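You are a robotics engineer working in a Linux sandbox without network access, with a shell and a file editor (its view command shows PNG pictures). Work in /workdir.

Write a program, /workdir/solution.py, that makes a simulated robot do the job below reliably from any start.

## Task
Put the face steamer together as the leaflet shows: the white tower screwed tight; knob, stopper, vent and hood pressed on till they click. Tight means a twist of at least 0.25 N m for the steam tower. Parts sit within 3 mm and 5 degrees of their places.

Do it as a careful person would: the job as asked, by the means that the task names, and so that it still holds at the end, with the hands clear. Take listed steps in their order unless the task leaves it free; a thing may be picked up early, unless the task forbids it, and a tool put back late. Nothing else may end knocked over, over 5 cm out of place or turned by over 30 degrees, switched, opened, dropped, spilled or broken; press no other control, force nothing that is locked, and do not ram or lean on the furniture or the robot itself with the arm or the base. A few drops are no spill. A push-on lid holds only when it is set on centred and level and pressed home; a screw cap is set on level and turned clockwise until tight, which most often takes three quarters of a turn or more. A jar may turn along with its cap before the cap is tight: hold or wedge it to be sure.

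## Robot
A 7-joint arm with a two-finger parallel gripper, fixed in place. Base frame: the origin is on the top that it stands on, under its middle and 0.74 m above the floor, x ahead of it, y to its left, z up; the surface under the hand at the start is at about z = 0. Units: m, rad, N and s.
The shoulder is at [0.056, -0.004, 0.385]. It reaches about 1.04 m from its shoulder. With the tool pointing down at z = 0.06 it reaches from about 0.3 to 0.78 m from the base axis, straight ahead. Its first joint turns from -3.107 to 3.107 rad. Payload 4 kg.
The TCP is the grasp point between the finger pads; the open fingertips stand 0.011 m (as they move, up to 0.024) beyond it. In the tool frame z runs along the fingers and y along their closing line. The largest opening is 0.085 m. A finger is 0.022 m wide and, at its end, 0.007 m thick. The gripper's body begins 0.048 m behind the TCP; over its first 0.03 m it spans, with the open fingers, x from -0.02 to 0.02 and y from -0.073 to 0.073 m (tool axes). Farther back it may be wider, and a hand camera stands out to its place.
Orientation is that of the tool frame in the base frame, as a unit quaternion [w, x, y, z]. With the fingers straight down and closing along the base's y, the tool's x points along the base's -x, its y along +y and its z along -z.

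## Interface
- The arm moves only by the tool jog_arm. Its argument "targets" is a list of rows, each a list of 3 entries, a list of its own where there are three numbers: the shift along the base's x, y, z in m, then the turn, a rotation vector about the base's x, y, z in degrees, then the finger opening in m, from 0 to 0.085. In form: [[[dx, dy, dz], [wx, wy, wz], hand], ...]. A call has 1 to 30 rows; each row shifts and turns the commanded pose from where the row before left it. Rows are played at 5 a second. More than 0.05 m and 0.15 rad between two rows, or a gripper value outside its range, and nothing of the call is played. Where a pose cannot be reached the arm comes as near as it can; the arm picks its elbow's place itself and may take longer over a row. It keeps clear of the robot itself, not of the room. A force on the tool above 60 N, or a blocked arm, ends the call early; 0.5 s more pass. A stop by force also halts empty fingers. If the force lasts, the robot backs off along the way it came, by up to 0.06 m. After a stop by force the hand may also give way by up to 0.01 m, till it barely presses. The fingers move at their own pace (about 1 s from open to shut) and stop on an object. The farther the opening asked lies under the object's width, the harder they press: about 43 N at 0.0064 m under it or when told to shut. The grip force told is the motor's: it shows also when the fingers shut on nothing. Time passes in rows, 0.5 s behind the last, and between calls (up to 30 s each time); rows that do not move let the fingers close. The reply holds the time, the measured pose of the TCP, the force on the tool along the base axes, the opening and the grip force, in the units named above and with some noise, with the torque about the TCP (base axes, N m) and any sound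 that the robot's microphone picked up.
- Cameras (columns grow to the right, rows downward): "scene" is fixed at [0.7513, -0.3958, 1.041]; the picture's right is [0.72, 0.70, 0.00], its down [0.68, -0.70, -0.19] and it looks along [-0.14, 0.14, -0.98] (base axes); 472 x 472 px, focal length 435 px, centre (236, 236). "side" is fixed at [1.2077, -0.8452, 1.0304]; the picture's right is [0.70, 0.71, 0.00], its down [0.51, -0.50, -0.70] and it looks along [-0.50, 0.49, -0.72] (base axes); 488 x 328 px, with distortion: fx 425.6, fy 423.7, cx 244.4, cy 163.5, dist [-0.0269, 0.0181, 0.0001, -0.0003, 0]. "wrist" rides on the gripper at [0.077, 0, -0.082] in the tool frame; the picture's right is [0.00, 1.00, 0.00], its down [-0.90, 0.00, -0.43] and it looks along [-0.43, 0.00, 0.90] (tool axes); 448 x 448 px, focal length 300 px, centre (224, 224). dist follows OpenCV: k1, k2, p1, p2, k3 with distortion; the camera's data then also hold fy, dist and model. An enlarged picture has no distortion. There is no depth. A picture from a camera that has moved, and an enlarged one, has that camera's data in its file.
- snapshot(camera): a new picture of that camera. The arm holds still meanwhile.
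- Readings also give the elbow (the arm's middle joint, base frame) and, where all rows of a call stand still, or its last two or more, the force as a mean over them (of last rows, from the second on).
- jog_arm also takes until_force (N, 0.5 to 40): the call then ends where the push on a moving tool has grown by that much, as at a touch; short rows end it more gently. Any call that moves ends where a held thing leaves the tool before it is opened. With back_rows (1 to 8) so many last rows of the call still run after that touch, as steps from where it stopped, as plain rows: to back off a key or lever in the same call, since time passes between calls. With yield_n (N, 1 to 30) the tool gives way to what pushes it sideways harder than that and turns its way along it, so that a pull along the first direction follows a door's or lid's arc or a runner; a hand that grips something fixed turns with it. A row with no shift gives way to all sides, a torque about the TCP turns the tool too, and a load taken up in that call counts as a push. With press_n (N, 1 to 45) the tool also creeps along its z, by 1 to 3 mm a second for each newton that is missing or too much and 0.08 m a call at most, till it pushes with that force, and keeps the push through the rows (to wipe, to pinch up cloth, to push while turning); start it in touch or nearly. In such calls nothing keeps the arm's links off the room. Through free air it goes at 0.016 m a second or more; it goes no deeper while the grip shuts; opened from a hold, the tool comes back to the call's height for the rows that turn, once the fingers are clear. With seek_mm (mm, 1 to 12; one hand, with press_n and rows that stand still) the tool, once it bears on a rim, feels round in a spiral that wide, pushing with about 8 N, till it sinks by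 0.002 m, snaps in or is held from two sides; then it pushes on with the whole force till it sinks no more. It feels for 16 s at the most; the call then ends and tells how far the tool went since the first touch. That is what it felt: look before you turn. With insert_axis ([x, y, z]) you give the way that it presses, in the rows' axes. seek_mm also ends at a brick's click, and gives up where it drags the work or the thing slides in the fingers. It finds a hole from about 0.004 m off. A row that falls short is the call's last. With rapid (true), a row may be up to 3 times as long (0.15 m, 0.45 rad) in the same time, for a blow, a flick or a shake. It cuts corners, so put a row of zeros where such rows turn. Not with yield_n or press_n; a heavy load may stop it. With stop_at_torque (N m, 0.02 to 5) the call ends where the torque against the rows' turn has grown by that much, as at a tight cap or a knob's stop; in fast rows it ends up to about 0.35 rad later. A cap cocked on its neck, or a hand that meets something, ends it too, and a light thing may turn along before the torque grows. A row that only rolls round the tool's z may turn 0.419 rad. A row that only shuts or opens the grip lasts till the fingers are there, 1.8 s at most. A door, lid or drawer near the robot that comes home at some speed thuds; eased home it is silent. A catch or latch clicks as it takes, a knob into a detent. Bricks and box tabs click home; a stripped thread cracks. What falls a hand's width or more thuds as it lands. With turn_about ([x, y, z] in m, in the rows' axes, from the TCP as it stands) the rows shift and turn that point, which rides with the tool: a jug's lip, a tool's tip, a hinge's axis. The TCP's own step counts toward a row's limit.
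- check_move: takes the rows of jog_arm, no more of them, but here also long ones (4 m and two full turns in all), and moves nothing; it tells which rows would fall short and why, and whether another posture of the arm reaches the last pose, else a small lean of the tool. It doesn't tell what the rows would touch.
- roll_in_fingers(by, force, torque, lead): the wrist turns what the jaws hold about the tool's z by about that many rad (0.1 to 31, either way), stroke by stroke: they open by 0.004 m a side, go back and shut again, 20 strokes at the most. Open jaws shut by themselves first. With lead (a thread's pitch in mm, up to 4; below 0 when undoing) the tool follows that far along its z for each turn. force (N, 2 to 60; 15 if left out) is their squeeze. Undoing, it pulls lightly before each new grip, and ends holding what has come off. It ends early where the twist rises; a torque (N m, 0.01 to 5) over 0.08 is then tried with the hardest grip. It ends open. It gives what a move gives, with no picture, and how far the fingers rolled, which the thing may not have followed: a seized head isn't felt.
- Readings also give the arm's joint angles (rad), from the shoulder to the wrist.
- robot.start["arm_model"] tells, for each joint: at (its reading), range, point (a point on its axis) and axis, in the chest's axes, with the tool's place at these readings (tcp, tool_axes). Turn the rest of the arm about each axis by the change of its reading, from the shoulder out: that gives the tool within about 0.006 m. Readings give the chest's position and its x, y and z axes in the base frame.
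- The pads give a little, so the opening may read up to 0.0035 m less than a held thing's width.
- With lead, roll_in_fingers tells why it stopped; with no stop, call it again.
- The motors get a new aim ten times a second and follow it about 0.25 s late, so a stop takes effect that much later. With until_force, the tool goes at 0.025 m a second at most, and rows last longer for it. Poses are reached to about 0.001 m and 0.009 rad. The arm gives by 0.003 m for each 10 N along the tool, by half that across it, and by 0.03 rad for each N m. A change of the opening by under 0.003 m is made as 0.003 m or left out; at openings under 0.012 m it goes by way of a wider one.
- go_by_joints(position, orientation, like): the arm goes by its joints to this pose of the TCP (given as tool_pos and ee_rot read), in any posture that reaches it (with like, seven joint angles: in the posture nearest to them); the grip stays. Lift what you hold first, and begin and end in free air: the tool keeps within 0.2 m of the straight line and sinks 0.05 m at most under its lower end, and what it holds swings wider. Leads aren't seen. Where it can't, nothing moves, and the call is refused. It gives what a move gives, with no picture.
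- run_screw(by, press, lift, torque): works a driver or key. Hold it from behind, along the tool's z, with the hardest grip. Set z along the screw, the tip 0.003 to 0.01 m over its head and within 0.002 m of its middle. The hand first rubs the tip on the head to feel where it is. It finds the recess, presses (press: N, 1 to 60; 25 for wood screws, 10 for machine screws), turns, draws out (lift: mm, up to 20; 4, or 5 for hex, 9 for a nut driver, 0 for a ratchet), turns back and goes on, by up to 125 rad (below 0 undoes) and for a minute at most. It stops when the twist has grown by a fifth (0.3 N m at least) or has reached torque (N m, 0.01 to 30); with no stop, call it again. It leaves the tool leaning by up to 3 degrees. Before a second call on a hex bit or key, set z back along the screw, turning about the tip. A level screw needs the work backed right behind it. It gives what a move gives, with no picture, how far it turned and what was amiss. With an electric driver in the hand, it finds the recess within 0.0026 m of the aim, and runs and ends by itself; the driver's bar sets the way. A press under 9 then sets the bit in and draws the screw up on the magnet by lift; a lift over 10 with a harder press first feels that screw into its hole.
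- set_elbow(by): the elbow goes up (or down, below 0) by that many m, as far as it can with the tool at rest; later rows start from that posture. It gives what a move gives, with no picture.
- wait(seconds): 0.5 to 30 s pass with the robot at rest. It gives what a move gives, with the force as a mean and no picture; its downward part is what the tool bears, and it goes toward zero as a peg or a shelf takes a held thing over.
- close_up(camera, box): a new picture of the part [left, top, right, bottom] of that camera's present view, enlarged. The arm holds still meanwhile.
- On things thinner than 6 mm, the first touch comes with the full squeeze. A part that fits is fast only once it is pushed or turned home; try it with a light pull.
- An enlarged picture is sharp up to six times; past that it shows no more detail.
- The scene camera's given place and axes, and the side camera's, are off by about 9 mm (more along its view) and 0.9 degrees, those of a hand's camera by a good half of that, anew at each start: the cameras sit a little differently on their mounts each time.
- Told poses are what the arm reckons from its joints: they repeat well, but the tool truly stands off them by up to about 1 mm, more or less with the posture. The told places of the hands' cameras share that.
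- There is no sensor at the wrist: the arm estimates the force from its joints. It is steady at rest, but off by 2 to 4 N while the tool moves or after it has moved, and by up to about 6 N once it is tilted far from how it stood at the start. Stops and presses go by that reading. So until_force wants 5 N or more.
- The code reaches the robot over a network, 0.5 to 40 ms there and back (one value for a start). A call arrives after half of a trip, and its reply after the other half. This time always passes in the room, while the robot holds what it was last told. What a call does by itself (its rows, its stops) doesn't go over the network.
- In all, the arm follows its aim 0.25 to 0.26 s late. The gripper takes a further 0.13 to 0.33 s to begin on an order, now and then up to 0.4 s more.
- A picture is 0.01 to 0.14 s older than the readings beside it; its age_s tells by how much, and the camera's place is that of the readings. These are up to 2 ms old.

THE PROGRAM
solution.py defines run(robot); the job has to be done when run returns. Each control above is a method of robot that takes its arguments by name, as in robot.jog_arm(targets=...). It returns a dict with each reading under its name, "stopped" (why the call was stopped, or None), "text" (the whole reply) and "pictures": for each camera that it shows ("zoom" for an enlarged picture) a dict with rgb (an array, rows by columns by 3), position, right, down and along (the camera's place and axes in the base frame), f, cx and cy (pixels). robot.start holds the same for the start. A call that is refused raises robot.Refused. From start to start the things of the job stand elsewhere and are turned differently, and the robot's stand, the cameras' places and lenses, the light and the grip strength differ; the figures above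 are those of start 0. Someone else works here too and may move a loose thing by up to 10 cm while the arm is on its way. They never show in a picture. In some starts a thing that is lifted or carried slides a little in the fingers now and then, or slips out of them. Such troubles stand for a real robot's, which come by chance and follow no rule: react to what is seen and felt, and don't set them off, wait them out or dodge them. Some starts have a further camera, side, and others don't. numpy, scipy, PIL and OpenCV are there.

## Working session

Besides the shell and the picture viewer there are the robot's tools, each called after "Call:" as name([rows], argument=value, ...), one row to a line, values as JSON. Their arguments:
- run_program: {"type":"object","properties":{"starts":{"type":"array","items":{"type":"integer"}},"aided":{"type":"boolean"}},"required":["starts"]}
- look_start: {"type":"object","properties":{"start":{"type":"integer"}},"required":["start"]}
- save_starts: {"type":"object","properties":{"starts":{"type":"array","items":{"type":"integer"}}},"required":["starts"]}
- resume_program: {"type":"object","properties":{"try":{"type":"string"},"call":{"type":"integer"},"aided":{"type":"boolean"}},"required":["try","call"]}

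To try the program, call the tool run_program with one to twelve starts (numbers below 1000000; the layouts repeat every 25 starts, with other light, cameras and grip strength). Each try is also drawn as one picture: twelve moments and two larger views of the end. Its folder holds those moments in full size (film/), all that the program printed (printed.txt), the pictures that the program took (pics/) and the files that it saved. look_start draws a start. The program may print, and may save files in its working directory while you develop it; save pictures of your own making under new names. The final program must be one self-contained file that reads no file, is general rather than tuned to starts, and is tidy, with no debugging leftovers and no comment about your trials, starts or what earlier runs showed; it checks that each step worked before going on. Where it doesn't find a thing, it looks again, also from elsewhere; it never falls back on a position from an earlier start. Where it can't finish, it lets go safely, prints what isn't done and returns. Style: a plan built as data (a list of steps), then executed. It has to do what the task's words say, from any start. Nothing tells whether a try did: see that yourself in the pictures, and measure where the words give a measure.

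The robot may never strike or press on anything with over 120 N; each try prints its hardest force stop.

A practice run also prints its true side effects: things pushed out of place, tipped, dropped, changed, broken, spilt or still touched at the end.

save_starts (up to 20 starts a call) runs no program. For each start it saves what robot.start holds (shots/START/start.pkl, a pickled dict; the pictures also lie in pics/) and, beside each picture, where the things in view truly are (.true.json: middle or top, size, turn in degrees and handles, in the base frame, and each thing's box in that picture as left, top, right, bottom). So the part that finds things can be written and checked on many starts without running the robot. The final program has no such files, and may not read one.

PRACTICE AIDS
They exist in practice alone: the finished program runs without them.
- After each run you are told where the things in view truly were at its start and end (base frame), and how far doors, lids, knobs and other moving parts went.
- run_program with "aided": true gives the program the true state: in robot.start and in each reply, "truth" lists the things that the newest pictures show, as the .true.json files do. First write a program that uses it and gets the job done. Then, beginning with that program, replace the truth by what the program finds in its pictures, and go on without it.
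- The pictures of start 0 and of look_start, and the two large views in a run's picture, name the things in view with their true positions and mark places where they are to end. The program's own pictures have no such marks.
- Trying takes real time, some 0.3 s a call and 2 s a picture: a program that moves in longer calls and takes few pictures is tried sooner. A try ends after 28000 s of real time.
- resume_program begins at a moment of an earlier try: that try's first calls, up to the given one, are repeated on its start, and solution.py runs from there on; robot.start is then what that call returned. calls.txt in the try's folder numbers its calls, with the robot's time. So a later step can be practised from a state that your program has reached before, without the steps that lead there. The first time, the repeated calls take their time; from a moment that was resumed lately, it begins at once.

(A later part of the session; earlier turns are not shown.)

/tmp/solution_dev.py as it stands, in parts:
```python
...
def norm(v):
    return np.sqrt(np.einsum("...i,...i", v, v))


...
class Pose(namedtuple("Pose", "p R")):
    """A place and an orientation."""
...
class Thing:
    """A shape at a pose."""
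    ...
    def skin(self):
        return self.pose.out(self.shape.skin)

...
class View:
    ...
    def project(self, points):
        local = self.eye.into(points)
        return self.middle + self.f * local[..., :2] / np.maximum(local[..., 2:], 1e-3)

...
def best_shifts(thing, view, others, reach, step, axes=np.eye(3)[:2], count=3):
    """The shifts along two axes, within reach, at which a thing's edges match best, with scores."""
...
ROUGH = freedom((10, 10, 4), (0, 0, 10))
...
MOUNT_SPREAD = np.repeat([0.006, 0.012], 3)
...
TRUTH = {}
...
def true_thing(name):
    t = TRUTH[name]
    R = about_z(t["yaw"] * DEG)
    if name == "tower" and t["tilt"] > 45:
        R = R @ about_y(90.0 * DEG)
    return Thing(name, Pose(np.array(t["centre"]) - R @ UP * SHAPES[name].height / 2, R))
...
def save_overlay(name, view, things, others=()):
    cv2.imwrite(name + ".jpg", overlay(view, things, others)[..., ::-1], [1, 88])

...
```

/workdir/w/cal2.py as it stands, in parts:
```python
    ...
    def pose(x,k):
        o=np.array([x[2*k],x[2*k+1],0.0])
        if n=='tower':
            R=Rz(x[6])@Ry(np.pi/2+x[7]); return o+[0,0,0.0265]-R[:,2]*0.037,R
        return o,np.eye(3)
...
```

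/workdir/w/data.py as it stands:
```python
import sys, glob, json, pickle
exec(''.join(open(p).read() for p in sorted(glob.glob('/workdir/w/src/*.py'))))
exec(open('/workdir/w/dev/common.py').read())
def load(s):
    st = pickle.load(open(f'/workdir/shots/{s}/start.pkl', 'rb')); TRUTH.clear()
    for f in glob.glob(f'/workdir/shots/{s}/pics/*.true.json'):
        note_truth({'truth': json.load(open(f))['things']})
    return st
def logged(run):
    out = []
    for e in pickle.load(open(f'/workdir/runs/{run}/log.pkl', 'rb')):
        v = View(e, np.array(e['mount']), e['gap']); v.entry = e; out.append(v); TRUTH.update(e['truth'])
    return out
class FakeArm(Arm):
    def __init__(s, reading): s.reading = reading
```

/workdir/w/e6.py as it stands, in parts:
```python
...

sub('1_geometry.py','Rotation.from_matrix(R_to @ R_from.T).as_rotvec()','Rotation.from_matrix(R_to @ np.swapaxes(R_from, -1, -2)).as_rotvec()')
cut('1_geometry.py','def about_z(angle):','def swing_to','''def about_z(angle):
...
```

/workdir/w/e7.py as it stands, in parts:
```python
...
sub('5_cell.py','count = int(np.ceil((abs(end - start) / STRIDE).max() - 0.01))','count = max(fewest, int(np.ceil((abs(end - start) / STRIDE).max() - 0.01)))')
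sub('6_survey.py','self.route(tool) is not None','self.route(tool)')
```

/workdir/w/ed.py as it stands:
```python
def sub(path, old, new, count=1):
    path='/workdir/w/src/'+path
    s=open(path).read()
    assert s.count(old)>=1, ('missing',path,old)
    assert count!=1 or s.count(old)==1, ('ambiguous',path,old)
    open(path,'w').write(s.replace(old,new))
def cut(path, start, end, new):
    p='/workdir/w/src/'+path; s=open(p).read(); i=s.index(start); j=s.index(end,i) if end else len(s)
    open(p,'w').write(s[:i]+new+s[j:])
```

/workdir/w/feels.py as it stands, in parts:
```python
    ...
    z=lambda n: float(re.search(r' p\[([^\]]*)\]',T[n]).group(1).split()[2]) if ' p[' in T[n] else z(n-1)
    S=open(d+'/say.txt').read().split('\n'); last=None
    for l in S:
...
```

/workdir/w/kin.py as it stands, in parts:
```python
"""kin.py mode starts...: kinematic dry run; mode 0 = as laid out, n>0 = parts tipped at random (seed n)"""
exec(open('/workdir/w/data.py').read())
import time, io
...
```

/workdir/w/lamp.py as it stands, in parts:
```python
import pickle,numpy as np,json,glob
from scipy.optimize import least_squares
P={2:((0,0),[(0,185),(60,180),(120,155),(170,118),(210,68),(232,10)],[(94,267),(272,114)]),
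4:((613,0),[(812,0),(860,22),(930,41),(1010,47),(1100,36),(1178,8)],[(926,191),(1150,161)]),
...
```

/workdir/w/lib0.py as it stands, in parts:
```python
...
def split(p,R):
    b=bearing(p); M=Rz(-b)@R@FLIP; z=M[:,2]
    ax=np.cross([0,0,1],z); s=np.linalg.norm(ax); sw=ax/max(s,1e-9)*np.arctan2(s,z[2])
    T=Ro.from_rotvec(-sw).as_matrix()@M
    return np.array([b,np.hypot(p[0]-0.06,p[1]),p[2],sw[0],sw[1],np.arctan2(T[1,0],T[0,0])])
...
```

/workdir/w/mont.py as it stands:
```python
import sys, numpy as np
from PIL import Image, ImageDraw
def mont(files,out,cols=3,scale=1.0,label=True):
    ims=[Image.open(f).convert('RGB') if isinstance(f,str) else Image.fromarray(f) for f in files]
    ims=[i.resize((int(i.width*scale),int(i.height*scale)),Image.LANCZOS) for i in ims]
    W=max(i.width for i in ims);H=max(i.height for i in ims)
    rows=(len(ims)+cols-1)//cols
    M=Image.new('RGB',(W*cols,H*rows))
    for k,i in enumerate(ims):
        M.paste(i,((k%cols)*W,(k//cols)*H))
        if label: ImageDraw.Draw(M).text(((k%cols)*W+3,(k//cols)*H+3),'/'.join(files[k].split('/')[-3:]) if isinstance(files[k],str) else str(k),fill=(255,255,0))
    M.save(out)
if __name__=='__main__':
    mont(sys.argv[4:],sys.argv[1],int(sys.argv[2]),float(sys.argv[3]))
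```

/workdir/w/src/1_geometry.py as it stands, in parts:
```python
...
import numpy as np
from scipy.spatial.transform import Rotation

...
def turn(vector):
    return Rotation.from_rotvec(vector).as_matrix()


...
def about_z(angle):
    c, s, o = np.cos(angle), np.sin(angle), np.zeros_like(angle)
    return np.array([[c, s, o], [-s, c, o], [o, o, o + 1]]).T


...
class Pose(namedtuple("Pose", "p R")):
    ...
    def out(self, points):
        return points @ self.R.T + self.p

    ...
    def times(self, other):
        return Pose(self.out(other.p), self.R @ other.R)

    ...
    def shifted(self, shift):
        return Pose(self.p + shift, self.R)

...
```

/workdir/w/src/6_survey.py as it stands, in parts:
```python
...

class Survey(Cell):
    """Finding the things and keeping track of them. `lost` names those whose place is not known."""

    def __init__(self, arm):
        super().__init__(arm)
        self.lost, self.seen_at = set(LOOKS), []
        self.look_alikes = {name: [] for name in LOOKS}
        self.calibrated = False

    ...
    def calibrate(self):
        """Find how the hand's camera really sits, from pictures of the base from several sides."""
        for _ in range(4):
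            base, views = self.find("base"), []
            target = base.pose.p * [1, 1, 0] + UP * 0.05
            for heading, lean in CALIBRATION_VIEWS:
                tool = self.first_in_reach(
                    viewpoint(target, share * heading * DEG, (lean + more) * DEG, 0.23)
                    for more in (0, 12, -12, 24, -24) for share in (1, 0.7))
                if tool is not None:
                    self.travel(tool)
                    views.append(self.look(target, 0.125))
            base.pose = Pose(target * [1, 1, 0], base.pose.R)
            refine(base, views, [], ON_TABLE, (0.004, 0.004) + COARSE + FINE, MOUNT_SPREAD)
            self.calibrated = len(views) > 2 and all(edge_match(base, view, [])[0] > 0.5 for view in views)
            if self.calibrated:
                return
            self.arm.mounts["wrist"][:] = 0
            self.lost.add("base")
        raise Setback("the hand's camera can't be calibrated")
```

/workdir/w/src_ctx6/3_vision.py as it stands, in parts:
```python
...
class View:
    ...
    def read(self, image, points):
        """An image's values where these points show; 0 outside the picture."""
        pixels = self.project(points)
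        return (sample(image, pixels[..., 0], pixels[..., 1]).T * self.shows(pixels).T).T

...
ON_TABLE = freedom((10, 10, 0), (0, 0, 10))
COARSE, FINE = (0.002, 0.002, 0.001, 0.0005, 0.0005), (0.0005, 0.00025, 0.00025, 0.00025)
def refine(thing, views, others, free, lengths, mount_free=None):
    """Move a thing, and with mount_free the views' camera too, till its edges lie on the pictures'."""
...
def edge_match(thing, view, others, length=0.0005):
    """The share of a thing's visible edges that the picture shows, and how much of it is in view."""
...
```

```bash
cd /workdir; cut -c1-120 runs/037_start11/trace.txt | sed -n 15,45p; cat > /tmp/c11.py <<'E'
exec(open('/workdir/w/data.py').read())
V=logged('037_start11')
print([(v.entry['n'],v.gap is not None) for v in V])
vs=[v for v in V if 20<v.entry['n']<=40]
mount=np.zeros(6)
for v in vs: v.mount=mount
T=true_thing('base'); base=Thing('base',Pose(T.pose.p*[1,1,0]+[0.01,-0.006,0],T.pose.R))
refine(base,vs,[],ON_TABLE,(0.004,0.004)+COARSE+FINE,MOUNT_SPREAD)
print(mount.round(4),base.pose.p-T.pose.p,[np.round(edge_match(base,v,[]),2) for v in vs])
for i,v in enumerate(vs): save_overlay(f'/tmp/c11_{i}',v,[base])
E
python3 /tmp/c11.py; python3 w/mont.py /tmp/m.png 3 0.5 /tmp/c11_*.jpg; cat w/src/3_vision.py
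```

```text
15 snapshot    {'camera': 'wrist'} | tNone p0 FNone MNone gNone None q0 
16 jog_arm 1 [0. 0. 0.] 0.085  | t23.4 p[412.2 142.6 270. ] F[-0.4, -0.5, -0.7] M[0.12, 0.03, 0.1] g0.0852 0.1 q[ 0.32  
17 go_by_joints    {'position': [0.4122221641329126, 0.14261678405267617, 0.27], 'orientation': [0.13132976621483528, 0.
18 snapshot    {'camera': 'wrist'} | tNone p0 FNone MNone gNone None q0 
19 snapshot    {'camera': 'scene'} | tNone p0 FNone MNone gNone None q0 
20 jog_arm 1 [0. 0. 0.] 0.085  | t37.1 p[412.6 142.5 269.9] F[1.3, -1.1, 1.3] M[0.25, 0.33, -0.02] g0.0852 0.0 q[ 0.33  
21 go_by_joints    {'position': [0.4313118467449023, 0.16219114365188125, 0.23855263977650137], 'orientation': [0.014135
22 go_by_joints    {'position': [0.44958245297125166, 0.18289733156986518, 0.20710527955300262], 'orientation': [-0.0334
23 go_by_joints    {'position': [0.46698687178994286, 0.2047048778837869, 0.17565791932950398], 'orientation': [3.447647
24 close_up    {'camera': 'wrist'} | tNone p0 FNone MNone gNone None q0 
25 jog_arm 1 [0. 0. 0.] 0.085  | t52.4 p[466.9 204.5 175.7] F[1.1, -0.6, 0.9] M[0.04, 0.21, 0.14] g0.0852 0.0 q[ 0.49  0
26 go_by_joints    {'position': [0.4888962104733521, 0.2132514908869692, 0.17565791932950414], 'orientation': [6.8020029
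27 close_up    {'camera': 'wrist'} | tNone p0 FNone MNone gNone None q0 
28 jog_arm 1 [ 0. -0.  0.] 0.085  | t56.4 p[489.  212.8 175.4] F[0.5, -2.7, -0.3] M[0.47, 0.23, -0.09] g0.0852 0.1 q[ 0.
29 go_by_joints    {'position': [0.4420810322594293, 0.21013990770427465, 0.1731336345912738], 'orientation': [-0.053845
30 close_up    {'camera': 'wrist'} | tNone p0 FNone MNone gNone None q0 
31 jog_arm 1 [0. 0. 0.] 0.085  | t61.6 p[442.2 210.1 173.1] F[0.8, 0.0, -0.4] M[0.16, 0.17, -0.02] g0.0852 0.0 q[ 0.48  
32 go_by_joints    {'position': [0.4756593541785483, 0.22860757522292033, 0.17154114271076365], 'orientation': [-0.01627
33 go_by_joints    {'position': [0.5092376760976672, 0.247075242741566, 0.16994865083025318], 'orientation': [0.02168230
34 close_up    {'camera': 'wrist'} | tNone p0 FNone MNone gNone None q0 
35 jog_arm 1 [0. 0. 0.] 0.085  | t67.3 p[509.6 246.9 169.8] F[-1.1, -0.1, 2.3] M[0.13, -0.08, 0.03] g0.0852 0.1 q[ 0.39 
36 go_by_joints    {'position': [0.4697794983453522, 0.24800992008334782, 0.1756579193295038], 'orientation': [-3.799034
37 close_up    {'camera': 'wrist'} | tNone p0 FNone MNone gNone None q0 
38 jog_arm 1 [ 0. -0.  0.] 0.085  | t71.7 p[469.9 247.7 175.3] F[0.3, -1.2, -1.1] M[0.21, 0.11, -0.09] g0.0852 0.1 q[ 0.
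39 go_by_joints    {'position': [0.45082872849047756, 0.23408397173940837, 0.17565791932950403], 'orientation': [3.59085
40 close_up    {'camera': 'wrist'} | tNone p0 FNone MNone gNone None q0 
41 jog_arm 1 [ 0. -0.  0.] 0.085  | t77.3 p[450.7 234.  175.7] F[0.2, 0.0, -0.3] M[0.08, 0.22, -0.06] g0.0852 0.1 q[ 0.3
42 go_by_joints    {'position': [0.4788574933034726, 0.24360370020055877, 0.17774373489422196], 'orientation': [-3.83199
43 go_by_joints    {'position': [0.5071918247190685, 0.25243843656469817, 0.17982955045893984], 'orientation': [5.715967
44 snapshot    {'camera': 'wrist'} | tNone p0 FNone MNone gNone None q0 
45 close_up    {'camera': 'wrist'} | tNone p0 FNone MNone gNone None q0 
[(1, False), (8, True), (9, True), (12, True), (15, True), (18, True), (19, False), (24, True), (27, True), (30, True), (34, True), (37, True), (40, True), (44, True), (45, True), (49, True), (52, True), (55, True), (59, True), (62, True), (65, True), (69, True), (70, True), (74, True), (77, True), (80, True), (84, True), (87, True), (90, True), (94, True), (95, True), (99, True), (102, True), (105, True), (109, True), (112, True), (115, True)]
[ 0.0028  0.0003  0.001  -0.0038  0.0123  0.0026] [ 4.39614167e-03 -2.84545466e-03  1.38777878e-17] [array([0.77, 1.  ]), array([0.25, 1.  ]), array([0.16, 1.  ]), array([0.19, 1.  ]), array([0.14, 1.  ]), array([0.34, 1.  ])]

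# ------------------------------------------------------------------------------------- vision

class View:
    """A picture and its camera. `mount` holds the camera's offset from its told pose."""

    def __init__(self, picture, mount, gap=None):
        self.rgb, self.f, self.mount, self.gap = picture["rgb"], picture["f"], mount, gap
        self.middle = np.array([picture["cx"], picture["cy"]]) - 0.5
        axes = np.column_stack([picture[key] for key in ("right", "down", "along")])
        self.told = Pose(np.array(picture["position"]), Rotation.from_matrix(axes).as_matrix())
        self.tool = None if gap is None else self.told.times(CAMERA.inverse())
        self.gradients = {}

    @property
    def eye(self):
        return self.told.times(Pose(self.mount[:3], turn(self.mount[3:])))

    @cached_property
    def light(self):
        return np.log(self.rgb.astype(np.float32) + 20)

    @cached_property
    def colours(self):
        """Redness, blueness and brightness, each against the picture's usual one."""
        red, green, blue = cv2.split(cv2.GaussianBlur(self.light, (0, 0), 0.8))
        colours = np.dstack([red - green, blue - green, (red + green + blue) / 3])
        return colours - np.median(colours[:2 * len(colours) // 3], (0, 1))

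    @cached_property
    def detail(self):
        """How surely (0 to 1) each pixel lies at an edge or in a pattern."""
        band = norm(cv2.GaussianBlur(self.light, (0, 0), 1) - cv2.GaussianBlur(self.light, (0, 0), 2.5))
        return band ** 2 / (band ** 2 + max(0.03, 4 * np.median(band)) ** 2)

    def read(self, image, points):
        """An image's values where these points show; 0 outside the picture."""
        pixels = self.project(points)
        return (sample(image, pixels[..., 0], pixels[..., 1]).T * self.shows(pixels).T).T

    def uncovered(self, bodies):
        """An image that is 0 where these bodies, each given by its corners, show, and else 1."""
        image = np.ones(self.rgb.shape[:2], np.float32)
        for corners in bodies:
            corners = corners[self.eye.into(corners)[:, 2] > 0.02]
            if len(corners) > 2:
                pixels = self.project(corners).clip(-9999, 9999).astype(np.int32)
                cv2.fillConvexPoly(image, cv2.convexHull(pixels), 0)
        return image

    def project(self, points):
        local = self.eye.into(points)
        return self.middle + self.f * local[..., :2] / np.maximum(local[..., 2:], 1e-3)

    def at_height(self, pixels, height):
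        """Where the rays through these pixels come down to this height."""
        eye = self.eye
        flat = (pixels - self.middle) / self.f
        rays = np.concatenate([flat, np.ones_like(flat[..., :1])], -1) @ eye.R.T
        return eye.p + rays * (height - eye.p[2]) / np.minimum(rays[..., 2:], -1e-3)

    def shows(self, pixels, border=3):
        return ((pixels > border) & (pixels < np.array(self.rgb.shape[1::-1]) - 1 - border)).all(-1)

    def pixel_size(self, point):
        return max(self.eye.into(point)[2], 0.02) / self.f

    def blur_for(self, length, point):
        """The blur, in pixels, for matching edges to about this length at this point."""
        return 2 ** (round(2 * np.log2(max(1.0, length / self.pixel_size(point)))) / 2)

    def normals(self, points, directions):
        along = unit(self.project(points + directions * 1e-4) - self.project(points))
        return along[..., ::-1] * [-1, 1]

    def edge_strength(self, pixels, normals, blur):
        """How surely (0 to 1) and how strongly an edge with this normal passes each pixel."""
        if blur not in self.gradients:
            band = (cv2.GaussianBlur(self.light, (0, 0), blur)
                    - cv2.GaussianBlur(self.light, (0, 0), 3 * blur))
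            slopes = [cv2.Sobel(band, cv2.CV_32F, *order, scale=blur / 2) for order in ((1, 0), (0, 1))]
            self.gradients[blur] = slopes, max(0.025, 3 * np.median(np.abs(slopes[0][::3, ::3])))
        slopes, noise = self.gradients[blur]
        dx, dy = (sample(slope, pixels[..., 0], pixels[..., 1]) for slope in slopes)
        nx, ny = normals[..., :1].astype(np.float32), normals[..., 1:].astype(np.float32)
        strength = np.maximum(norm(dx * nx + dy * ny) - norm(dy * nx - dx * ny), 0) / 3 ** 0.5
        return strength ** 2 / (strength ** 2 + noise ** 2), strength

    def nearest_edges(self, pixels, normals, blur):
        """The offset along each normal to the most likely edge nearby, and a weight for it."""
        steps = np.linspace(-3, 3, 13)
        probes = pixels[:, None] + normals[:, None] * steps[:, None] * blur
        sure, strength = self.edge_strength(probes, normals[:, None], blur)
        before, here, after = strength[:, :-2], strength[:, 1:-1], strength[:, 2:]
        peak = (here >= before) & (here > after)
        best = np.arange(len(pixels)), np.argmax(peak * here * np.exp(-steps[1:-1] ** 2 / 6), 1)
        between = (before - after)[best] / np.minimum((before - 2 * here + after)[best], -1e-9) / 4
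        return (steps[1:-1][best[1]] + between * peak[best]) * blur, (peak * sure[:, 1:-1])[best]

    def in_sight(self, points, thing, others):
        """Which of a thing's points show, and what share that is of those that face the camera."""
        rays = unit(self.eye.p - points)[:, None]
        depths = np.r_[np.arange(0.0006, 0.004, 0.0008), np.arange(0.004, 2 * thing.shape.size, 0.003)]
        facing = thing.distance(points[:, None] + rays * depths[:, None]).min(1) > -0.00015
        seen = facing & self.shows(self.project(points))
        if self.tool is not None:
            seen &= ~self.behind_hand(points)
        for other in others:
            nearest = (rays[:, 0] * (other.centre - points)).sum(1)
            passing = points + rays[:, 0] * np.maximum(nearest, 0)[:, None]
            close = seen & (norm(passing - other.centre) < other.shape.size)
            if other.name not in (thing.name, "leaflet") and close.any():
                depths = np.arange(-other.shape.size, other.shape.size, 0.003)
                depths = np.maximum(nearest[close, None] + depths, 0.002)
                probes = points[close, None] + rays[close] * depths[..., None]
                seen[close] = other.distance(probes).min(1) > 0.0004
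        return seen, seen.sum() / max(facing.sum(), 1)

    def behind_hand(self, points):
        start = self.tool.into(self.eye.p)
        ray = self.tool.into(points) - start + 1e-9
        hidden = np.zeros(len(points), bool)
        for centre, half in hand_boxes(round(self.gap / MM))[:9]:
            ends = [(centre + sign * (half + 0.001) - start) / ray for sign in (-1, 1)]
            enter, leave = np.minimum(*ends).max(1), np.maximum(*ends).min(1)
            hidden |= (enter < leave) & (enter < 1) & (leave > 0)
        return hidden

    def edges(self, thing, others, count):
        """Points on a thing's visible edges, their directions, and the share not hidden or cut off."""
        step = 20 * thing.shape.size / count
        points, directions = thing.shape.outline(thing.pose.into(self.eye.p), step)
        points, directions = thing.pose.out(points), directions @ thing.pose.R.T
        seen, share = self.in_sight(points, thing, others)
        return points[seen], directions[seen], share


def freedom(shift, spin=(0, 0, 0), axes=np.eye(3)):
    """How far a fit may be expected to shift (mm) and turn (degrees) a thing along these axes."""
    return np.kron(np.eye(2), axes) * np.r_[np.multiply(shift, MM), np.multiply(spin, DEG)]


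ON_TABLE = freedom((10, 10, 0), (0, 0, 10))
COARSE, FINE = (0.002, 0.002, 0.001, 0.0005, 0.0005), (0.0005, 0.00025, 0.00025, 0.00025)


def refine(thing, views, others, free, lengths, mount_free=None):
    """Move a thing, and with mount_free the views' camera too, till its edges lie on the pictures'."""
    spread = np.zeros(6) if mount_free is None else mount_free
    total = np.zeros(12)
    for length in lengths:
        slopes, offsets, weights, blurs = [], [], [], []
        for view in views:
            points, directions, _ = view.edges(thing, others, 400)
            if len(points) < 10:
                continue
            eye, blur = view.eye, view.blur_for(length, thing.centre)
            normals = view.normals(points, directions)
            offset, weight = view.nearest_edges(view.project(points), normals, blur)
            local = eye.into(points)
            pull = np.c_[normals, -(normals * local[:, :2]).sum(1) / local[:, 2]] * view.f / local[:, 2:]
            world = pull @ eye.R.T
            slopes.append(np.c_[np.c_[world, np.cross(points - thing.centre, world)] @ free,
                                -np.c_[pull, np.cross(local, pull)] * spread])
            offsets.append(offset)
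            weights.append(weight)
            blurs.append(np.full(len(points), blur))
        if not slopes:
            return
        blur = np.concatenate(blurs)
        slope, offset = np.vstack(slopes) / blur[:, None], np.concatenate(offsets) / blur
        step = np.zeros(12)
        for _ in range(6):
            weight = 0.5 * np.concatenate(weights) / (1 + ((offset - slope @ step) / 0.7) ** 2)
            step = np.linalg.solve(slope.T @ (slope * weight[:, None]) + np.eye(12),
                                   slope.T @ (weight * offset) - total)
        total += step
        move = free @ step[:6]
        thing.pose = thing.pose.turned(move[3:], thing.centre).shifted(move[:3])
        views[0].mount += spread * step[6:]


def edge_match(thing, view, others, length=0.0005):
    """The share of a thing's visible edges that the picture shows, and how much of it is in view."""
    points, directions, share = view.edges(thing, others, 300)
    if len(points) < 10:
        return 0.0, 0.0
    blur = view.blur_for(length, thing.centre)
    offset, weight = view.nearest_edges(view.project(points), view.normals(points, directions), blur)
    return (weight * np.exp(-(offset / blur) ** 2 / 2)).mean(), share


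def best_shifts(thing, view, others, reach, step, axes=np.eye(3)[:2], count=3):
    """The shifts along two axes, within reach, at which a thing's edges match best, with scores."""
    points, directions, _ = view.edges(thing, others, 110)
    if len(points) < 10:
        return []
    shifts = level_grid(reach, reach, step)[..., :2] @ axes
    pixels = view.project(points + shifts[:, :, None])
    blur = view.blur_for(0.6 * step, thing.centre)
    sure, strength = view.edge_strength(pixels, view.normals(points, directions), blur)
    scores = ((sure + strength / (strength + 0.2)) * view.shows(pixels)).mean(-1).astype(np.float32)
    peaks = np.argwhere(scores >= cv2.dilate(scores, np.ones((5, 5))))
    peaks = sorted(map(tuple, peaks), key=lambda peak: -scores[peak])[:count]
    return [(scores[peak], shifts[peak]) for peak in peaks]
```

View /tmp/m.png

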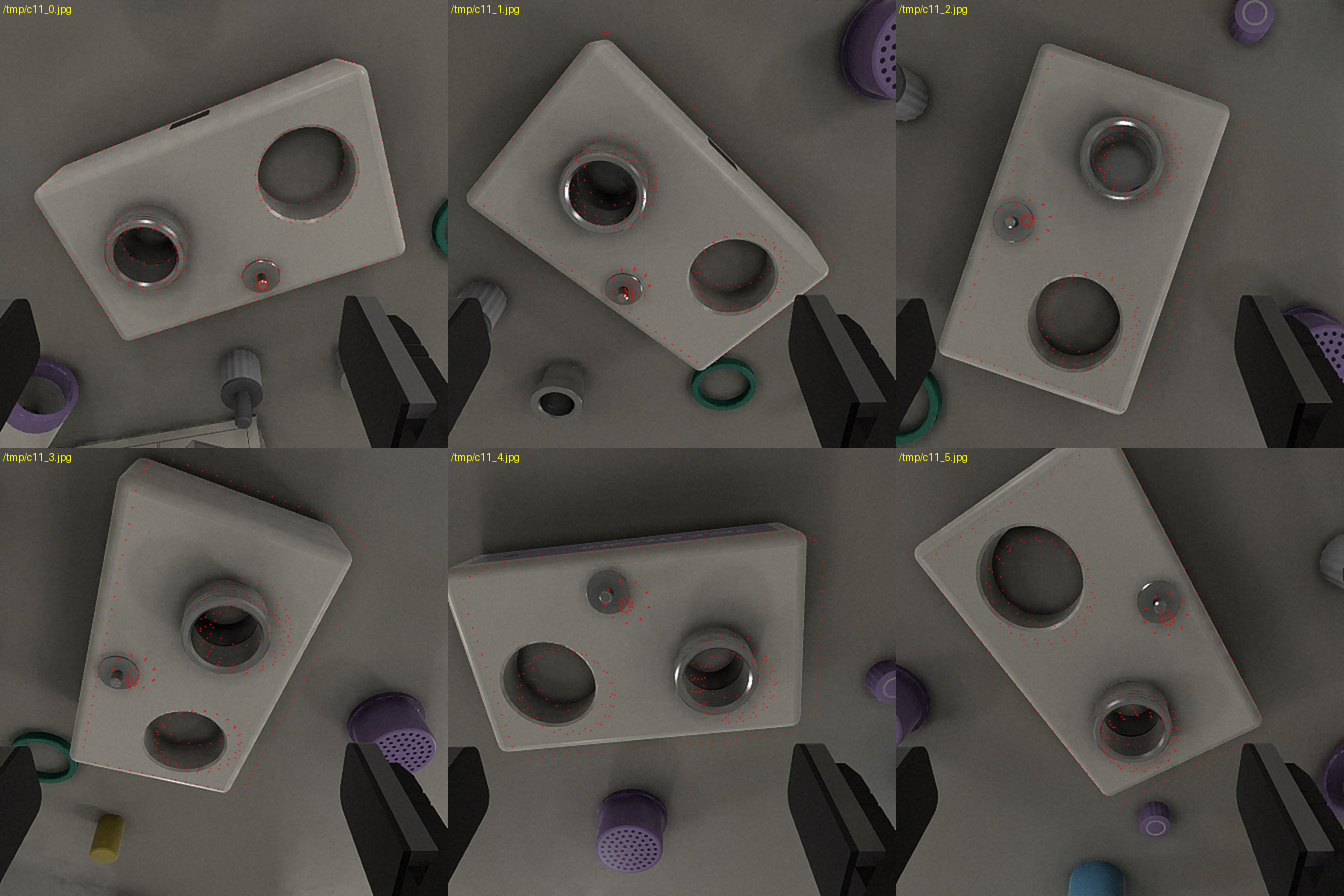

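```bash
cd /workdir/w; cat > /tmp/e2.py <<'E'
from ed import sub, cut
sub('1_geometry.py','''from scipy.spatial.transform''','''from scipy.optimize import least_squares
from scipy.spatial.transform''')
sub('6_survey.py','''class Survey(Cell):''','''def fit_mount(base, views):
    """Move the base and the views' camera till they agree, first with each view's own fit of the base."""
    start, shown = base.pose, []
    for view in views:
        trial = Thing("base", start)
        for _, shift in best_shifts(trial, view, [], 0.03, 0.002, count=1):
            trial.pose = start.shifted(shift)
        refine(trial, [view], [], ROUGH, COARSE)
        shown.append(view.project(trial.skin[::9]))

    def misses(steps):
        views[0].mount[:] = steps[:6] * MOUNT_SPREAD
        move = ON_TABLE @ steps[6:]
        base.pose = Pose(start.p + move[:3], turn(move[3:]) @ start.R)
        pixels = [view.project(base.skin[::9]) for view in views]
        return np.r_[steps, np.subtract(pixels, shown).ravel() / 3]

    misses(least_squares(misses, np.zeros(12), loss="soft_l1").x)
    refine(base, views, [], ON_TABLE, COARSE + FINE, MOUNT_SPREAD)


class Survey(Cell):''')
sub('6_survey.py','''            refine(base, views, [], ON_TABLE, (0.004, 0.004) + COARSE + FINE, MOUNT_SPREAD)
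            self.calibrated = len(views) > 2 and all(edge_match(base, view, [])[0] > 0.5 for view in views)
            if self.calibrated:
                return
''','''            if len(views) > 2:
                fit_mount(base, views)
                self.calibrated = all(edge_match(base, view, [])[0] > 0.5 for view in views)
            if self.calibrated:
                return
''')
E
PYTHONPATH=. python3 /tmp/e2.py; cat > /tmp/cal.py <<'E'
exec(open('/workdir/w/data.py').read())
import re as _re, time, os
rng=np.random.default_rng(0)
for run in sorted(glob.glob('/workdir/runs/03[0-7]_start*')):
    if not os.path.exists(run+'/say.txt'): continue
    say=open(run+'/say.txt').read(); m=_re.search(r'\[(\d+)\] mount \[([^\]]*)\]',say)
    n=int(m.group(1)) if m else 40
    if not m and '037_start11' not in run: continue
    V=logged(os.path.basename(run)); vs=[v for v in V if v.entry['n']<=n and v.gap is not None and v.f>310][-6:]
    TRUTH.update(vs[-1].entry['truth']); T=true_thing('base'); told=[v.told for v in vs]; out=[]
    for k in range(3):
        mount=np.zeros(6); e=rng.normal(size=6)*MOUNT_SPREAD*0.6*(k>0)
        for v,t in zip(vs,told): v.mount=mount; v.told=t.times(Pose(e[:3],turn(e[3:])))
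        base=Thing('base',Pose(T.pose.p*[1,1,0]+rng.normal(size=3)*[0.008,0.008,0],about_z(rng.normal()*0.03)@T.pose.R))
        t0=time.process_time(); fit_mount(base,vs)
        out.append('%s %.2f'%(np.round((base.pose.p-T.pose.p)[:2]*1000,1),min(edge_match(base,v,[])[0] for v in vs)))
        if k==0: m0=np.round(mount*1000,1)
    print(os.path.basename(run),m0,m and m.group(2),*out,'%.1fs'%(time.process_time()-t0),flush=True)
E
OMP_NUM_THREADS=1 python3 /tmp/cal.py
```

```text
030_start0 [ -2.   -0.5  11.3   8.7 -11.8   2.2]  -2.3  -0.5  11.3   8.7 -10.6  -0.6 [0.4 0.7] 0.69 [0.4 0.7] 0.69 [0.4 0.7] 0.69 0.9s
030_start8 [ 3.4 -0.6 -9.   0.9 -7.8 -3.2]  3.4 -0.6 -9.   0.9 -7.6 -3.5 [ 0.3 -0.2] 0.74 [ 0.3 -0.2] 0.74 [ 0.2 -0.2] 0.74 0.9s
031_start1 [-2.9 -4.7  5.6  1.1 13.3  2.9] -3.1 -4.7  5.6  1.2 14.   1.4 [ 0.2 -0.1] 0.68 [ 0.2 -0.1] 0.68 [ 0.2 -0.1] 0.68 0.9s
031_start10 [-2.8  0.4 -2.6  3.9  5.6  0.8] -2.8  0.4 -2.6  3.9  5.7  0.7 [0.5 0.6] 0.75 [0.5 0.6] 0.75 [0.5 0.6] 0.75 0.9s
031_start2 [ 4.2  4.9 -6.4  7.4  2.  -0.5]  4.2  4.9 -6.4  7.4  2.2 -0.8 [-0.3 -0.5] 0.74 [-0.3 -0.6] 0.74 [-0.3 -0.5] 0.74 0.9s
031_start3 [ 2.6  3.9 -2.7 12.   5.6 -4.7]  2.6  3.9 -2.7 12.   5.5 -4.3 [ 0.4 -0.4] 0.74 [ 0.4 -0.4] 0.74 [ 0.4 -0.4] 0.74 1.0s
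031_start5 [-0.5  5.6 -8.3 -7.2  7.4  0.9] -0.5  5.6 -8.3 -7.2  7.4  0.9 [-0.1 -0.2] 0.73 [-0.1 -0.2] 0.73 [-0.1 -0.2] 0.73 1.0s
031_start8 [ 2.9 -0.7 -9.   0.9 -5.8 -7.6]  3.1 -0.7 -9.   0.9 -6.5 -6.3 [ 0.2 -0.1] 0.78 [ 0.2 -0.1] 0.78 [ 0.2 -0.1] 0.77 1.0s
032_start11 [ 9.   1.8  1.7 -4.6  6.   4.1]  8.1  1.6  1.5 -6.   8.2  5.8 [ 0.2 -0.2] 0.72 [ 0.2 -0.2] 0.72 [ 0.1 -0.2] 0.72 1.0s
032_start12 [-1.8 -2.5 -0.6 -4.2 -9.5  5.5] -1.8 -2.5 -0.6 -4.2 -9.4  5.1 [0.9 0.5] 0.77 [0.8 0.5] 0.77 [0.8 0.5] 0.77 1.0s
032_start13 [-1.   0.7 -0.2 -0.8 -1.1  8.6] -1.   0.7 -0.2 -0.8 -0.9  8.2 [-0.3 -1.1] 0.74 [-0.3 -1.1] 0.74 [-0.3 -1.1] 0.74 1.0s
032_start14 [-0.3 -1.6  2.4 -6.9 11.7 -6. ] -0.2 -1.5  2.4 -6.9 11.6 -5.6 [-0.1 -0.1] 0.69 [-0.1 -0.1] 0.69 [-0.1 -0.1] 0.69 1.0s
032_start4 [-0.7  4.1  3.5  6.7 16.4 -4.9] -0.7  4.1  3.5  6.7 16.2 -4.4 [ 0.7 -1.3] 0.63 [ 0.6 -1.3] 0.63 [ 0.6 -1.3] 0.63 1.0s
032_start6 [ 0.5 -1.4 -7.5  6.3 11.1 -4.4]  0.6 -1.4 -7.5  6.3 10.8 -3.8 [-1.3  0. ] 0.71 [-1.3  0. ] 0.71 [-1.3  0. ] 0.71 1.0s
032_start7 [ 3.3 -4.   2.2 -1.6 -1.3 -5.1]  3.2 -4.   2.2 -1.6 -1.2 -5.2 [0.3 0.2] 0.71 [0.3 0.2] 0.71 [0.3 0.2] 0.71 1.0s
032_start9 [ 2.7  1.3 -6.9  4.7 -8.4  1.7]  2.6  1.3 -6.9  4.7 -8.1  1.1 [-1.3  0.2] 0.67 [-1.3  0.2] 0.68 [-1.3  0.2] 0.67 1.0s
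034_start14 [ -0.6  -1.4   2.4  -6.7  13.2 -13.2]  -0.5  -1.4   2.4  -6.7  12.7 -12.2 [-0.1  0. ] 0.64 [-0.1  0. ] 0.64 [-0.1  0. ] 0.64 1.0s
034_start19 [-8.  -4.2  9.7  0.9 -3.   6.8] -6.8 -4.3  9.5  0.7 -7.6  7.  [-0.4  0.6] 0.69 [-0.3  0.6] 0.69 [-0.4  0.6] 0.69 0.9s
034_start4 [ 0.1  4.3  3.1  7.5 13.1  0.2]  0.1  4.3  3.1  7.4 13.1  0.2 [ 0.3 -1. ] 0.62 [ 0.3 -1. ] 0.62 [ 0.3 -1. ] 0.62 0.9s
034_start6 [ 1.2 -1.2 -7.6  7.4  8.8 -1.9]  1.2 -1.2 -7.6  7.4  8.9 -1.7 [-1.4 -0.1] 0.71 [-1.4 -0.1] 0.71 [-1.4 -0.1] 0.71 0.9s
037_start10 [-2.6  0.2 -2.7  3.5  5.5  3.5] -2.6  0.2 -2.7  3.5  5.5  3.4 [0.4 0.6] 0.76 [0.4 0.6] 0.76 [0.4 0.6] 0.76 0.9s
037_start11 [ 9.5  1.6  1.7 -5.7  4.   9. ] None [ 0.1 -0.2] 0.69 [ 0.1 -0.3] 0.69 [ 0.1 -0.3] 0.69 1.0s
037_start15 [ 1.  -4.9 12.  -4.8  4.9 -2.9]  1.1 -4.9 12.  -4.7  4.5 -2.  [ 0.7 -0.6] 0.75 [ 0.7 -0.7] 0.75 [ 0.7 -0.6] 0.75 1.0s
037_start16 [  5.6   5.7   8.6   7.2   2.3 -12.2]   5.2   5.7   8.6   7.2   4.2 -15.9 [ 0.3 -0.5] 0.61 [ 0.3 -0.5] 0.61 [ 0.4 -0.5] 0.62 0.9s
037_start6 [ 0.8 -1.4 -7.6  6.6 10.4 -1.4]  0.9 -1.4 -7.6  6.5 10.1 -0.5 [-1.4  0.1] 0.71 [-1.4  0.1] 0.71 [-1.4  0.1] 0.71 0.9s
037_start7 [ 2.5 -4.3  2.2 -2.8  1.2 -6.1]  2.5 -4.3  2.2 -2.8  1.1 -5.7 [0.4 0.1] 0.70 [0.4 0.1] 0.70 [0.4 0.1] 0.70 0.9s
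```

```bash
cd /workdir; sed -i 's/all(edge_match(base, view, \[\])\[0\] > 0.5 for view in views)/all(edge_match(base, view, [])[0] > 0.45 for view in views)/' w/src/6_survey.py; sed -n 1,75p runs/037_start16/say.txt | cut -c1-150; sed -n 60,135p w/src/3b_detect.py; tail -7 /tmp/m1.txt | cut -c1-300
```

```text
[15] confirm base True [0.72 0.91] err[5 7] tilt0/0
[22] leaflet err[17 16] tilt0/0 [ 7. 14. -2.] -1.0
[47] mount [  5.2   5.7   8.6   7.2   4.2 -15.9] [0.75 1.  ] err[0 0] tilt0/0
[48] visit [ 0.78 -0.07 -0.  ] True ['cup', 'filter', 'hood', 'knob', 'seal', 'stopper', 'tank', 'tower', 'vent', 'wick']
[53] confirm hood True [0.59 1.  ] err[ 0 -1  0] tilt0/0
[54] confirm stopper False [0.06 0.23] err[-81 211   0] tilt0/0
[55] confirm stopper False [0.26 1.  ] err[-208  320    0] tilt0/0
[56] visit [ 0.61 -0.27  0.  ] True ['cup', 'filter', 'knob', 'seal', 'stopper', 'tank', 'tower', 'vent', 'wick']
[60] confirm tank True [0.68 1.  ] err[-1  0  0] tilt0/0
[61] confirm knob True [0.92 1.  ] err[-1 -2  0] tilt0/0
[62] confirm cup False [0.42 0.62] err[135  51   0] tilt0/0
[63] confirm stopper False [0.38 1.  ] err[-515   29    0] tilt0/0
[64] visit [ 0.46 -0.35  0.  ] True ['cup', 'filter', 'seal', 'stopper', 'tower', 'vent', 'wick']
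[68] confirm vent True [0.72 1.  ] err[-2  0  0] tilt0/0
[69] confirm wick True [0.86 1.  ] err[-1 -1  0] tilt0/0
[70] confirm filter True [0.71 1.  ] err[-2 -1  0] tilt0/0
[71] confirm cup True [0.78 0.53] err[-2 -3  0] tilt0/0
[72] confirm stopper False [0.29 0.46] err[-652  -25    0] tilt0/0
[73] confirm stopper False [0.15 1.  ] err[-612   88    0] tilt0/0
[74] visit [ 0.8  -0.03 -0.  ] True ['seal', 'stopper', 'tower']
[78] confirm stopper False [0.28 1.  ] err[-180  322    0] tilt0/0
[78] visit [ 0.71 -0.15 -0.  ] True ['seal', 'stopper', 'tower']
[82] confirm stopper False [0.28 0.54] err[-5  9  0] tilt0/0
[83] confirm stopper False [0.33 0.75] err[-98 323   0] tilt0/0
[83] visit [ 0.49 -0.65 -0.  ] True ['seal', 'stopper', 'tower']
[88] visit [ 0.48 -0.37 -0.  ] True ['seal', 'stopper', 'tower']
[92] confirm stopper False [0.29 0.74] err[-653  -27    0] tilt0/0
[92] visit [ 0.34 -0.15  0.  ] True ['seal', 'stopper', 'tower']
[97] confirm stopper False [0.36 1.  ] err[-623  100    0] tilt0/0
[98] confirm stopper False [0.43 0.76] err[-401   50    0] tilt0/0
[98] visit [ 0.64 -0.25  0.  ] True ['seal', 'stopper', 'tower']
[102] visit [ 0.24 -0.35  0.  ] True ['seal', 'stopper', 'tower']
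[107] confirm tower True [0.69 1.  ] err[-3  0  0] tilt90/91
[108] confirm seal True [0.79 1.  ] err[-2 -1  0] tilt0/0
[109] confirm stopper False [0.33 0.41] err[-631   89    0] tilt0/0
[110] visit [ 0.5   0.01 -0.  ] True ['stopper']
[115] confirm stopper False [0.46 0.91] err[-488  421    0] tilt0/0
[116] confirm stopper False [0.26 1.  ] err[-502  392    0] tilt0/0
[116] visit [ 0.77  0.01 -0.  ] True ['stopper']
[121] confirm stopper False [0.32 1.  ] err[-272  323    0] tilt0/0
[121] visit [ 0.24 -0.23 -0.  ] True ['stopper']
[126] visit [ 0.44 -0.25  0.  ] True ['stopper']
[130] confirm stopper False [0.38 0.99] err[-399   48    0] tilt0/0
[131] confirm stopper False [0.28 0.66] err[-628   80    0] tilt0/0
[131] visit [ 0.54 -0.15  0.  ] True ['stopper']
[134] visit [ 0.54 -0.35  0.  ] True ['stopper']
[137] visit [ 0.34 -0.45  0.  ] True ['stopper']
[141] confirm stopper False [0.3  0.82] err[-653   53    0] tilt0/0
[141] visit [ 0.64 -0.45  0.  ] True ['stopper']
[145] confirm stopper False [0.36 0.67] err[-142 -331    0] tilt0/0
[145] visit [ 0.74 -0.25  0.  ] True ['stopper']
[149] confirm stopper False [0.58 1.  ] err[-2  1  0] tilt0/0
[149] visit [ 0.44 -0.55  0.  ] True ['stopper']
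[153] confirm stopper False [0.33 1.  ] err[-432 -366    0] tilt0/0
[154] confirm stopper False [0.33 0.89] err[-301 -365    0] tilt0/0
[154] visit [ 0.14 -0.35  0.  ] True ['stopper']
[159] confirm stopper False [0.43 0.82] err[-667  -30    0] tilt0/0
[159] visit [ 0.14 -0.05  0.  ] True ['stopper']
[164] confirm stopper False [0.35 0.26] err[-636  110    0] tilt0/0
[164] visit [0.24 0.05 0.  ] True ['stopper']
[169] confirm stopper False [0.37 0.38] err[-635  110    0] tilt0/0
[170] confirm stopper False [0.22 0.5 ] err[-626  535    0] tilt0/0
[170] visit [ 0.54 -0.65  0.  ] True ['stopper']
[176] confirm stopper False [0.28 1.  ] err[-389 -397    0] tilt0/0
[177] confirm stopper False [0.28 1.  ] err[-259 -449    0] tilt0/0
[177] visit [ 0.74 -0.55  0.  ] True ['stopper']
[181] confirm stopper False [0.28 1.  ] err[ -99 -374    0] tilt0/0
[182] confirm stopper False [0.17 1.  ] err[  26 -328    0] tilt0/0
[182] visit [ 0.14 -0.55  0.  ] True ['stopper']
[187] confirm stopper False [0.34 0.94] err[-670  -43    0] tilt0/0
[188] confirm stopper False [0.42 0.78] err[-762 -418    0] tilt0/0
[188] visit [ 0.84 -0.45  0.  ] True ['stopper']
[192] visit [ 0.94 -0.25  0.  ] True ['stopper']
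[196] confirm stopper True [0.62 1.  ] err[ 0 -1  0] tilt0/0
[196] leaflet err[10 10] tilt0/0 [ 0. 21. -3.] -1.0
    shape, R = SHAPES[name], about_z(heading) @ about_y(tilt)
    lowest = (shape.skin @ R[2]).min() if tilt else 0.0
    return Thing(name, Pose(np.r_[(place - R @ shape.centre)[:2], place[2] - lowest], R))


def likeness(thing, view, others):
    edges, share = edge_match(thing, view, others)
    return edges * colour_match(thing, view, others) * min(1, share / 0.5)


def collides(thing, others):
    return any(other.distance(thing.skin).min() < -0.005 for other in others
               if other.name not in (thing.name, "leaflet"))


def candidates(view, name, places, tilts, others, free):
    """Poses near these places at which a picture may show a thing, with their likeness, best first."""
    size, rough = SHAPES[name].size, []
    step = np.clip(size / 12, 0.002, 0.005)
    for place, tilt in itertools.product(places, tilts):
        turns = 36 if name == "base" else 24 if 0 < tilt < 180 else 1
        for heading in np.arange(turns) * 2 * np.pi / turns:
            thing = resting(name, place, tilt * DEG, heading)
            for score, shift in best_shifts(thing, view, [], min(size, 0.06), step, count=1):
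                thing.pose = thing.pose.shifted(shift)
                rough.append((score, thing))
    rough = sorted(rough, key=lambda entry: -entry[0])[:20]
    rough = [(score * colour_match(thing, view, others), thing) for score, thing in rough
             if not collides(thing, others)]
    found = []
    for _, thing in sorted(rough, key=lambda entry: -entry[0])[:4]:
        refine(thing, [view], others, free, (step, step / 2) + COARSE[2:])
        found.append((likeness(thing, view, others), thing))
    return sorted(found, key=lambda entry: -entry[0])


def leaflet_signs(view, uncovered):
    """An image of how printed and how white each place is, and whether it can be seen."""
    pixel = view.pixel_size(view.at_height(view.middle, 0))

    def closed(image, width):
        disc = cv2.getStructuringElement(cv2.MORPH_ELLIPSE, (int(width / pixel) | 1,) * 2)
        return cv2.morphologyEx(image, cv2.MORPH_CLOSE, disc)

    white = view.colours[..., 2] - norm(view.colours[..., :2])
    paper = np.clip((closed(white, 0.035) + 0.1) / 0.15, 0, 1)
    printed = closed(cv2.GaussianBlur(view.detail, (0, 0), 1), 0.035)
    return np.dstack([printed * paper, closed(white, 0.012), uncovered]).astype(np.float32)


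def best_leaflet(views, signs, origin, headings, offsets, margin):
    """Of these headings, and offsets in the leaflet's axes, the pose that looks most like the card."""
    shape, poses = SHAPES["leaflet"], []
    face = shape.on_face(np.array(list(itertools.product(np.linspace(-0.85, 0.85, 8),
                                                         np.linspace(0.1, 0.9, 5)))))
    rim, along = shape.outline(None, 0.035)
    inward = margin * np.cross(along, unit(np.cross(*shape.FACE)))
    for R in map(about_z, headings):
        places, score = origin + offsets @ R.T, 0
        for view, image in zip(views, signs):
            card, inside, outside = (view.read(image, places[:, None] + points @ R.T)
                                     for points in (face, rim + inward, rim - inward))
            rise = np.clip((inside[..., 1] - outside[..., 1]) / 0.15, -1, 1) - 0.5 * outside[..., 0] - 0.1
            score = score + (((card[..., 0] - 0.2) * card[..., 2]).sum(1)
                             + (rise * inside[..., 2] * outside[..., 2]).sum(1))
        poses.append((score.max(), Pose(places[score.argmax()], R)))
    return max(poses, key=lambda entry: entry[0])[1]


def find_leaflet(views, signs, middle):
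    """The leaflet: a white, printed card that faces the middle of the work."""
    rough = best_leaflet(views, signs, middle, np.arange(0, 360, 4) * DEG,
                         level_grid(0.45, 0.21, 0.015).reshape(-1, 3) + [0, 0.4, 0], 0.01)
    headings = np.arctan2(rough.R[1, 0], rough.R[0, 0]) + np.arange(-6, 7) * DEG
    return Thing("leaflet", best_leaflet(views, signs, rough.p, headings,
                                         level_grid(0.024, 0.024, 0.003).reshape(-1, 3), 0.005))
9 tuck 0.0 cal 6 calls 440 hops 116 262s lamp 69/153/14 sw -20..40 lim -0.07 cpu 57 filt90:3.2/30 filt90:2.6/30 towe180:2.1/72 towe90:1.8/45 tw24 wick90:3.8/30 refind refind vent97:0.8/7 vent97:1.9/67 ['stopper: there is no way to take it', 'stopper: there is no way to take it', 'stopper: there is n
10 tuck 1.0 cal 6 calls 304 hops 76 176s lamp -29/56/29 sw -0..48 lim -0.04 cpu 37 filt90:3.0/18 refind refind tw24 refind refind tank90:2.5/18 refind refind ['seal: there is no way to take it', 'seal: there is no way to take it', 'seal: there is no way to take it', 'cup: there is no way to take it'
11 tuck 0.0 cal 6 calls 279 hops 76 189s lamp 178/172/54 sw -38..28 lim -0.03 cpu 57 refind refind refind refind towe90:2.0/18 tw24 wick90:2.9/30 tank90:2.6/23 refind refind vent180:2.6/60 refind refind ['knob: there is no way to take it', 'knob: there is no way to take it', 'knob: there is no way t
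12 tuck -0.0 cal 6 calls 655 hops 148 312s lamp 275/214/66 sw -39..20 lim -0.03 cpu 131 knob90:4.0/45 filt115:2.6/25 filt90:3.1/30 towe90:3.2/18 tw24 cup80:2.6/30 cup80:1.6/35 wick90:1.0/0 wick90:0.6/0 wick90:0.6/0 wick90:0.6/0 wick90:0.6/0 wick90:0.6/0 wick90:0.6/0 wick90:0.6/0 wick90:0.6/0 wick90:
13 tuck 1.0 cal 6 calls 360 hops 94 224s lamp 116/97/37 sw -2..70 lim -0.04 cpu 47 refind refind refind refind tw24 cup80:1.7/20 tank180:2.2/72 tank90:1.8/60 stop90:3.4/45 hood66:1.3/51 ['knob: there is no way to take it', 'knob: there is no way to take it', 'knob: there is no way to take it', 'filt
14 tuck 1.0 cal 6 calls 359 hops 91 220s lamp 137/82/40 sw -10..47 lim -0.04 cpu 54 knob90:4.3/30 filt115:2.1/25 filt90:2.9/60 refind refind tw24 wick90:3.5/45 tank180:2.3/72 vent180:2.4/60 hood66:1.9/51 ['seal: there is no way to take it', 'seal: there is no way to take it', 'seal: there is no way 
15 tuck 1.0 cal 6 calls 360 hops 98 233s lamp 36/91/44 sw -7..57 lim -0.03 cpu 58 knob180:3.7/60 towe90:1.1/23 towe90:1.8/45 tw24 cup180:3.1/60 tank90:2.4/23 refind refind vent97:2.2/27 vent97:3.5/40 refind refind ['knob: there is no place to set it down', 'knob: there is no place to set it down', '
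```

```bash
cd /workdir; cat > /tmp/cs.py <<'E'
import glob,re,collections,numpy as np
S=collections.defaultdict(list)
for f in glob.glob('runs/03*/say.txt'):
    for l in open(f):
        m=re.match(r'\[(\d+)\] confirm (\w+) (\w+) \[([\d. ]+)\] err\[([-\d ]+)\]',l)
        if m:
            e,s=map(float,m.group(4).split()); err=np.linalg.norm(list(map(float,m.group(5).split()))[:2])
            if s>0.5: S[m.group(2),err<(25 if m.group(2)=='base' else 7)].append((round(e-0.25*(1-s),2),f.split('/')[1][:3]+'_'+f.split('/')[1][9:],m.group(1)))
for n in sorted({k[0] for k in S}):
    print(n,'true',len(S[n,True]),sorted(S[n,True])[:4],'\n     false',len(S[n,False]),sorted(S[n,False])[::-1][:4])
E
python3 /tmp/cs.py; python3 w/mont.py /tmp/m.png 4 0.4 runs/037_start16/0149_confirm_stopper.jpg runs/037_start16/0196_confirm_stopper.jpg runs/037_start16/0115_confirm_stopper.jpg runs/037_start16/0098_confirm_stopper.jpg runs/037_start6/0055_confirm_stopper.jpg runs/037_start16/0082_confirm_stopper.jpg runs/037_start16/0053_confirm_hood.jpg runs/034_start19/0045_confirm_hood.jpg
```

```text
base true 37 [(0.31, '031_3', '276'), (0.38, '031_3', '344'), (0.52, '031_3', '264'), (0.52, '031_3', '421')] 
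     false 9 [(0.46, '031_3', '260'), (0.45, '031_3', '338'), (0.45, '031_3', '289'), (0.35, '031_3', '357')]
cup true 32 [(0.22, '032_4', '51'), (0.45, '031_8', '41'), (0.52, '032_11', '124'), (0.62, '030_0', '176')] 
     false 53 [(0.43, '031_3', '285'), (0.39, '031_3', '334'), (0.38, '031_3', '257'), (0.35, '031_3', '56')]
filter true 28 [(0.64, '032_11', '123'), (0.66, '031_1', '123'), (0.71, '031_1', '63'), (0.71, '037_16', '70')] 
     false 33 [(0.49, '032_11', '129'), (0.44, '031_1', '55'), (0.42, '032_9', '42'), (0.42, '032_6', '103')]
hood true 29 [(0.46, '031_2', '33'), (0.49, '034_19', '45'), (0.51, '030_0', '37'), (0.52, '037_10', '43')] 
     false 0 []
knob true 32 [(0.72, '031_2', '42'), (0.72, '032_7', '100'), (0.74, '031_3', '53'), (0.75, '032_7', '106')] 
     false 0 []
seal true 27 [(0.67, '037_7', '51'), (0.74, '031_1', '62'), (0.74, '031_5', '62'), (0.74, '031_8', '47')] 
     false 0 []
stopper true 33 [(0.39, '037_6', '55'), (0.44, '032_9', '53'), (0.55, '032_9', '36'), (0.58, '037_16', '149')] 
     false 76 [(0.52, '031_8', '42'), (0.44, '037_16', '115'), (0.39, '037_16', '159'), (0.38, '037_16', '63')]
tank true 24 [(0.6, '032_7', '33'), (0.62, '032_14', '57'), (0.63, '034_14', '52'), (0.65, '037_6', '50')] 
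     false 0 []
tower true 29 [(0.32, '031_1', '201'), (0.62, '037_7', '59'), (0.65, '032_4', '42'), (0.67, '032_11', '452')] 
     false 8 [(0.29, '031_5', '98'), (0.29, '031_5', '76'), (0.25, '031_8', '37'), (0.25, '031_5', '420')]
vent true 26 [(0.45, '032_12', '35'), (0.51, '031_8', '54'), (0.52, '030_8', '52'), (0.56, '032_11', '106')] 
     false 0 []
wick true 35 [(0.79, '031_5', '80'), (0.8, '034_4', '91'), (0.81, '032_9', '67'), (0.82, '031_1', '54')] 
     false 0 []
```

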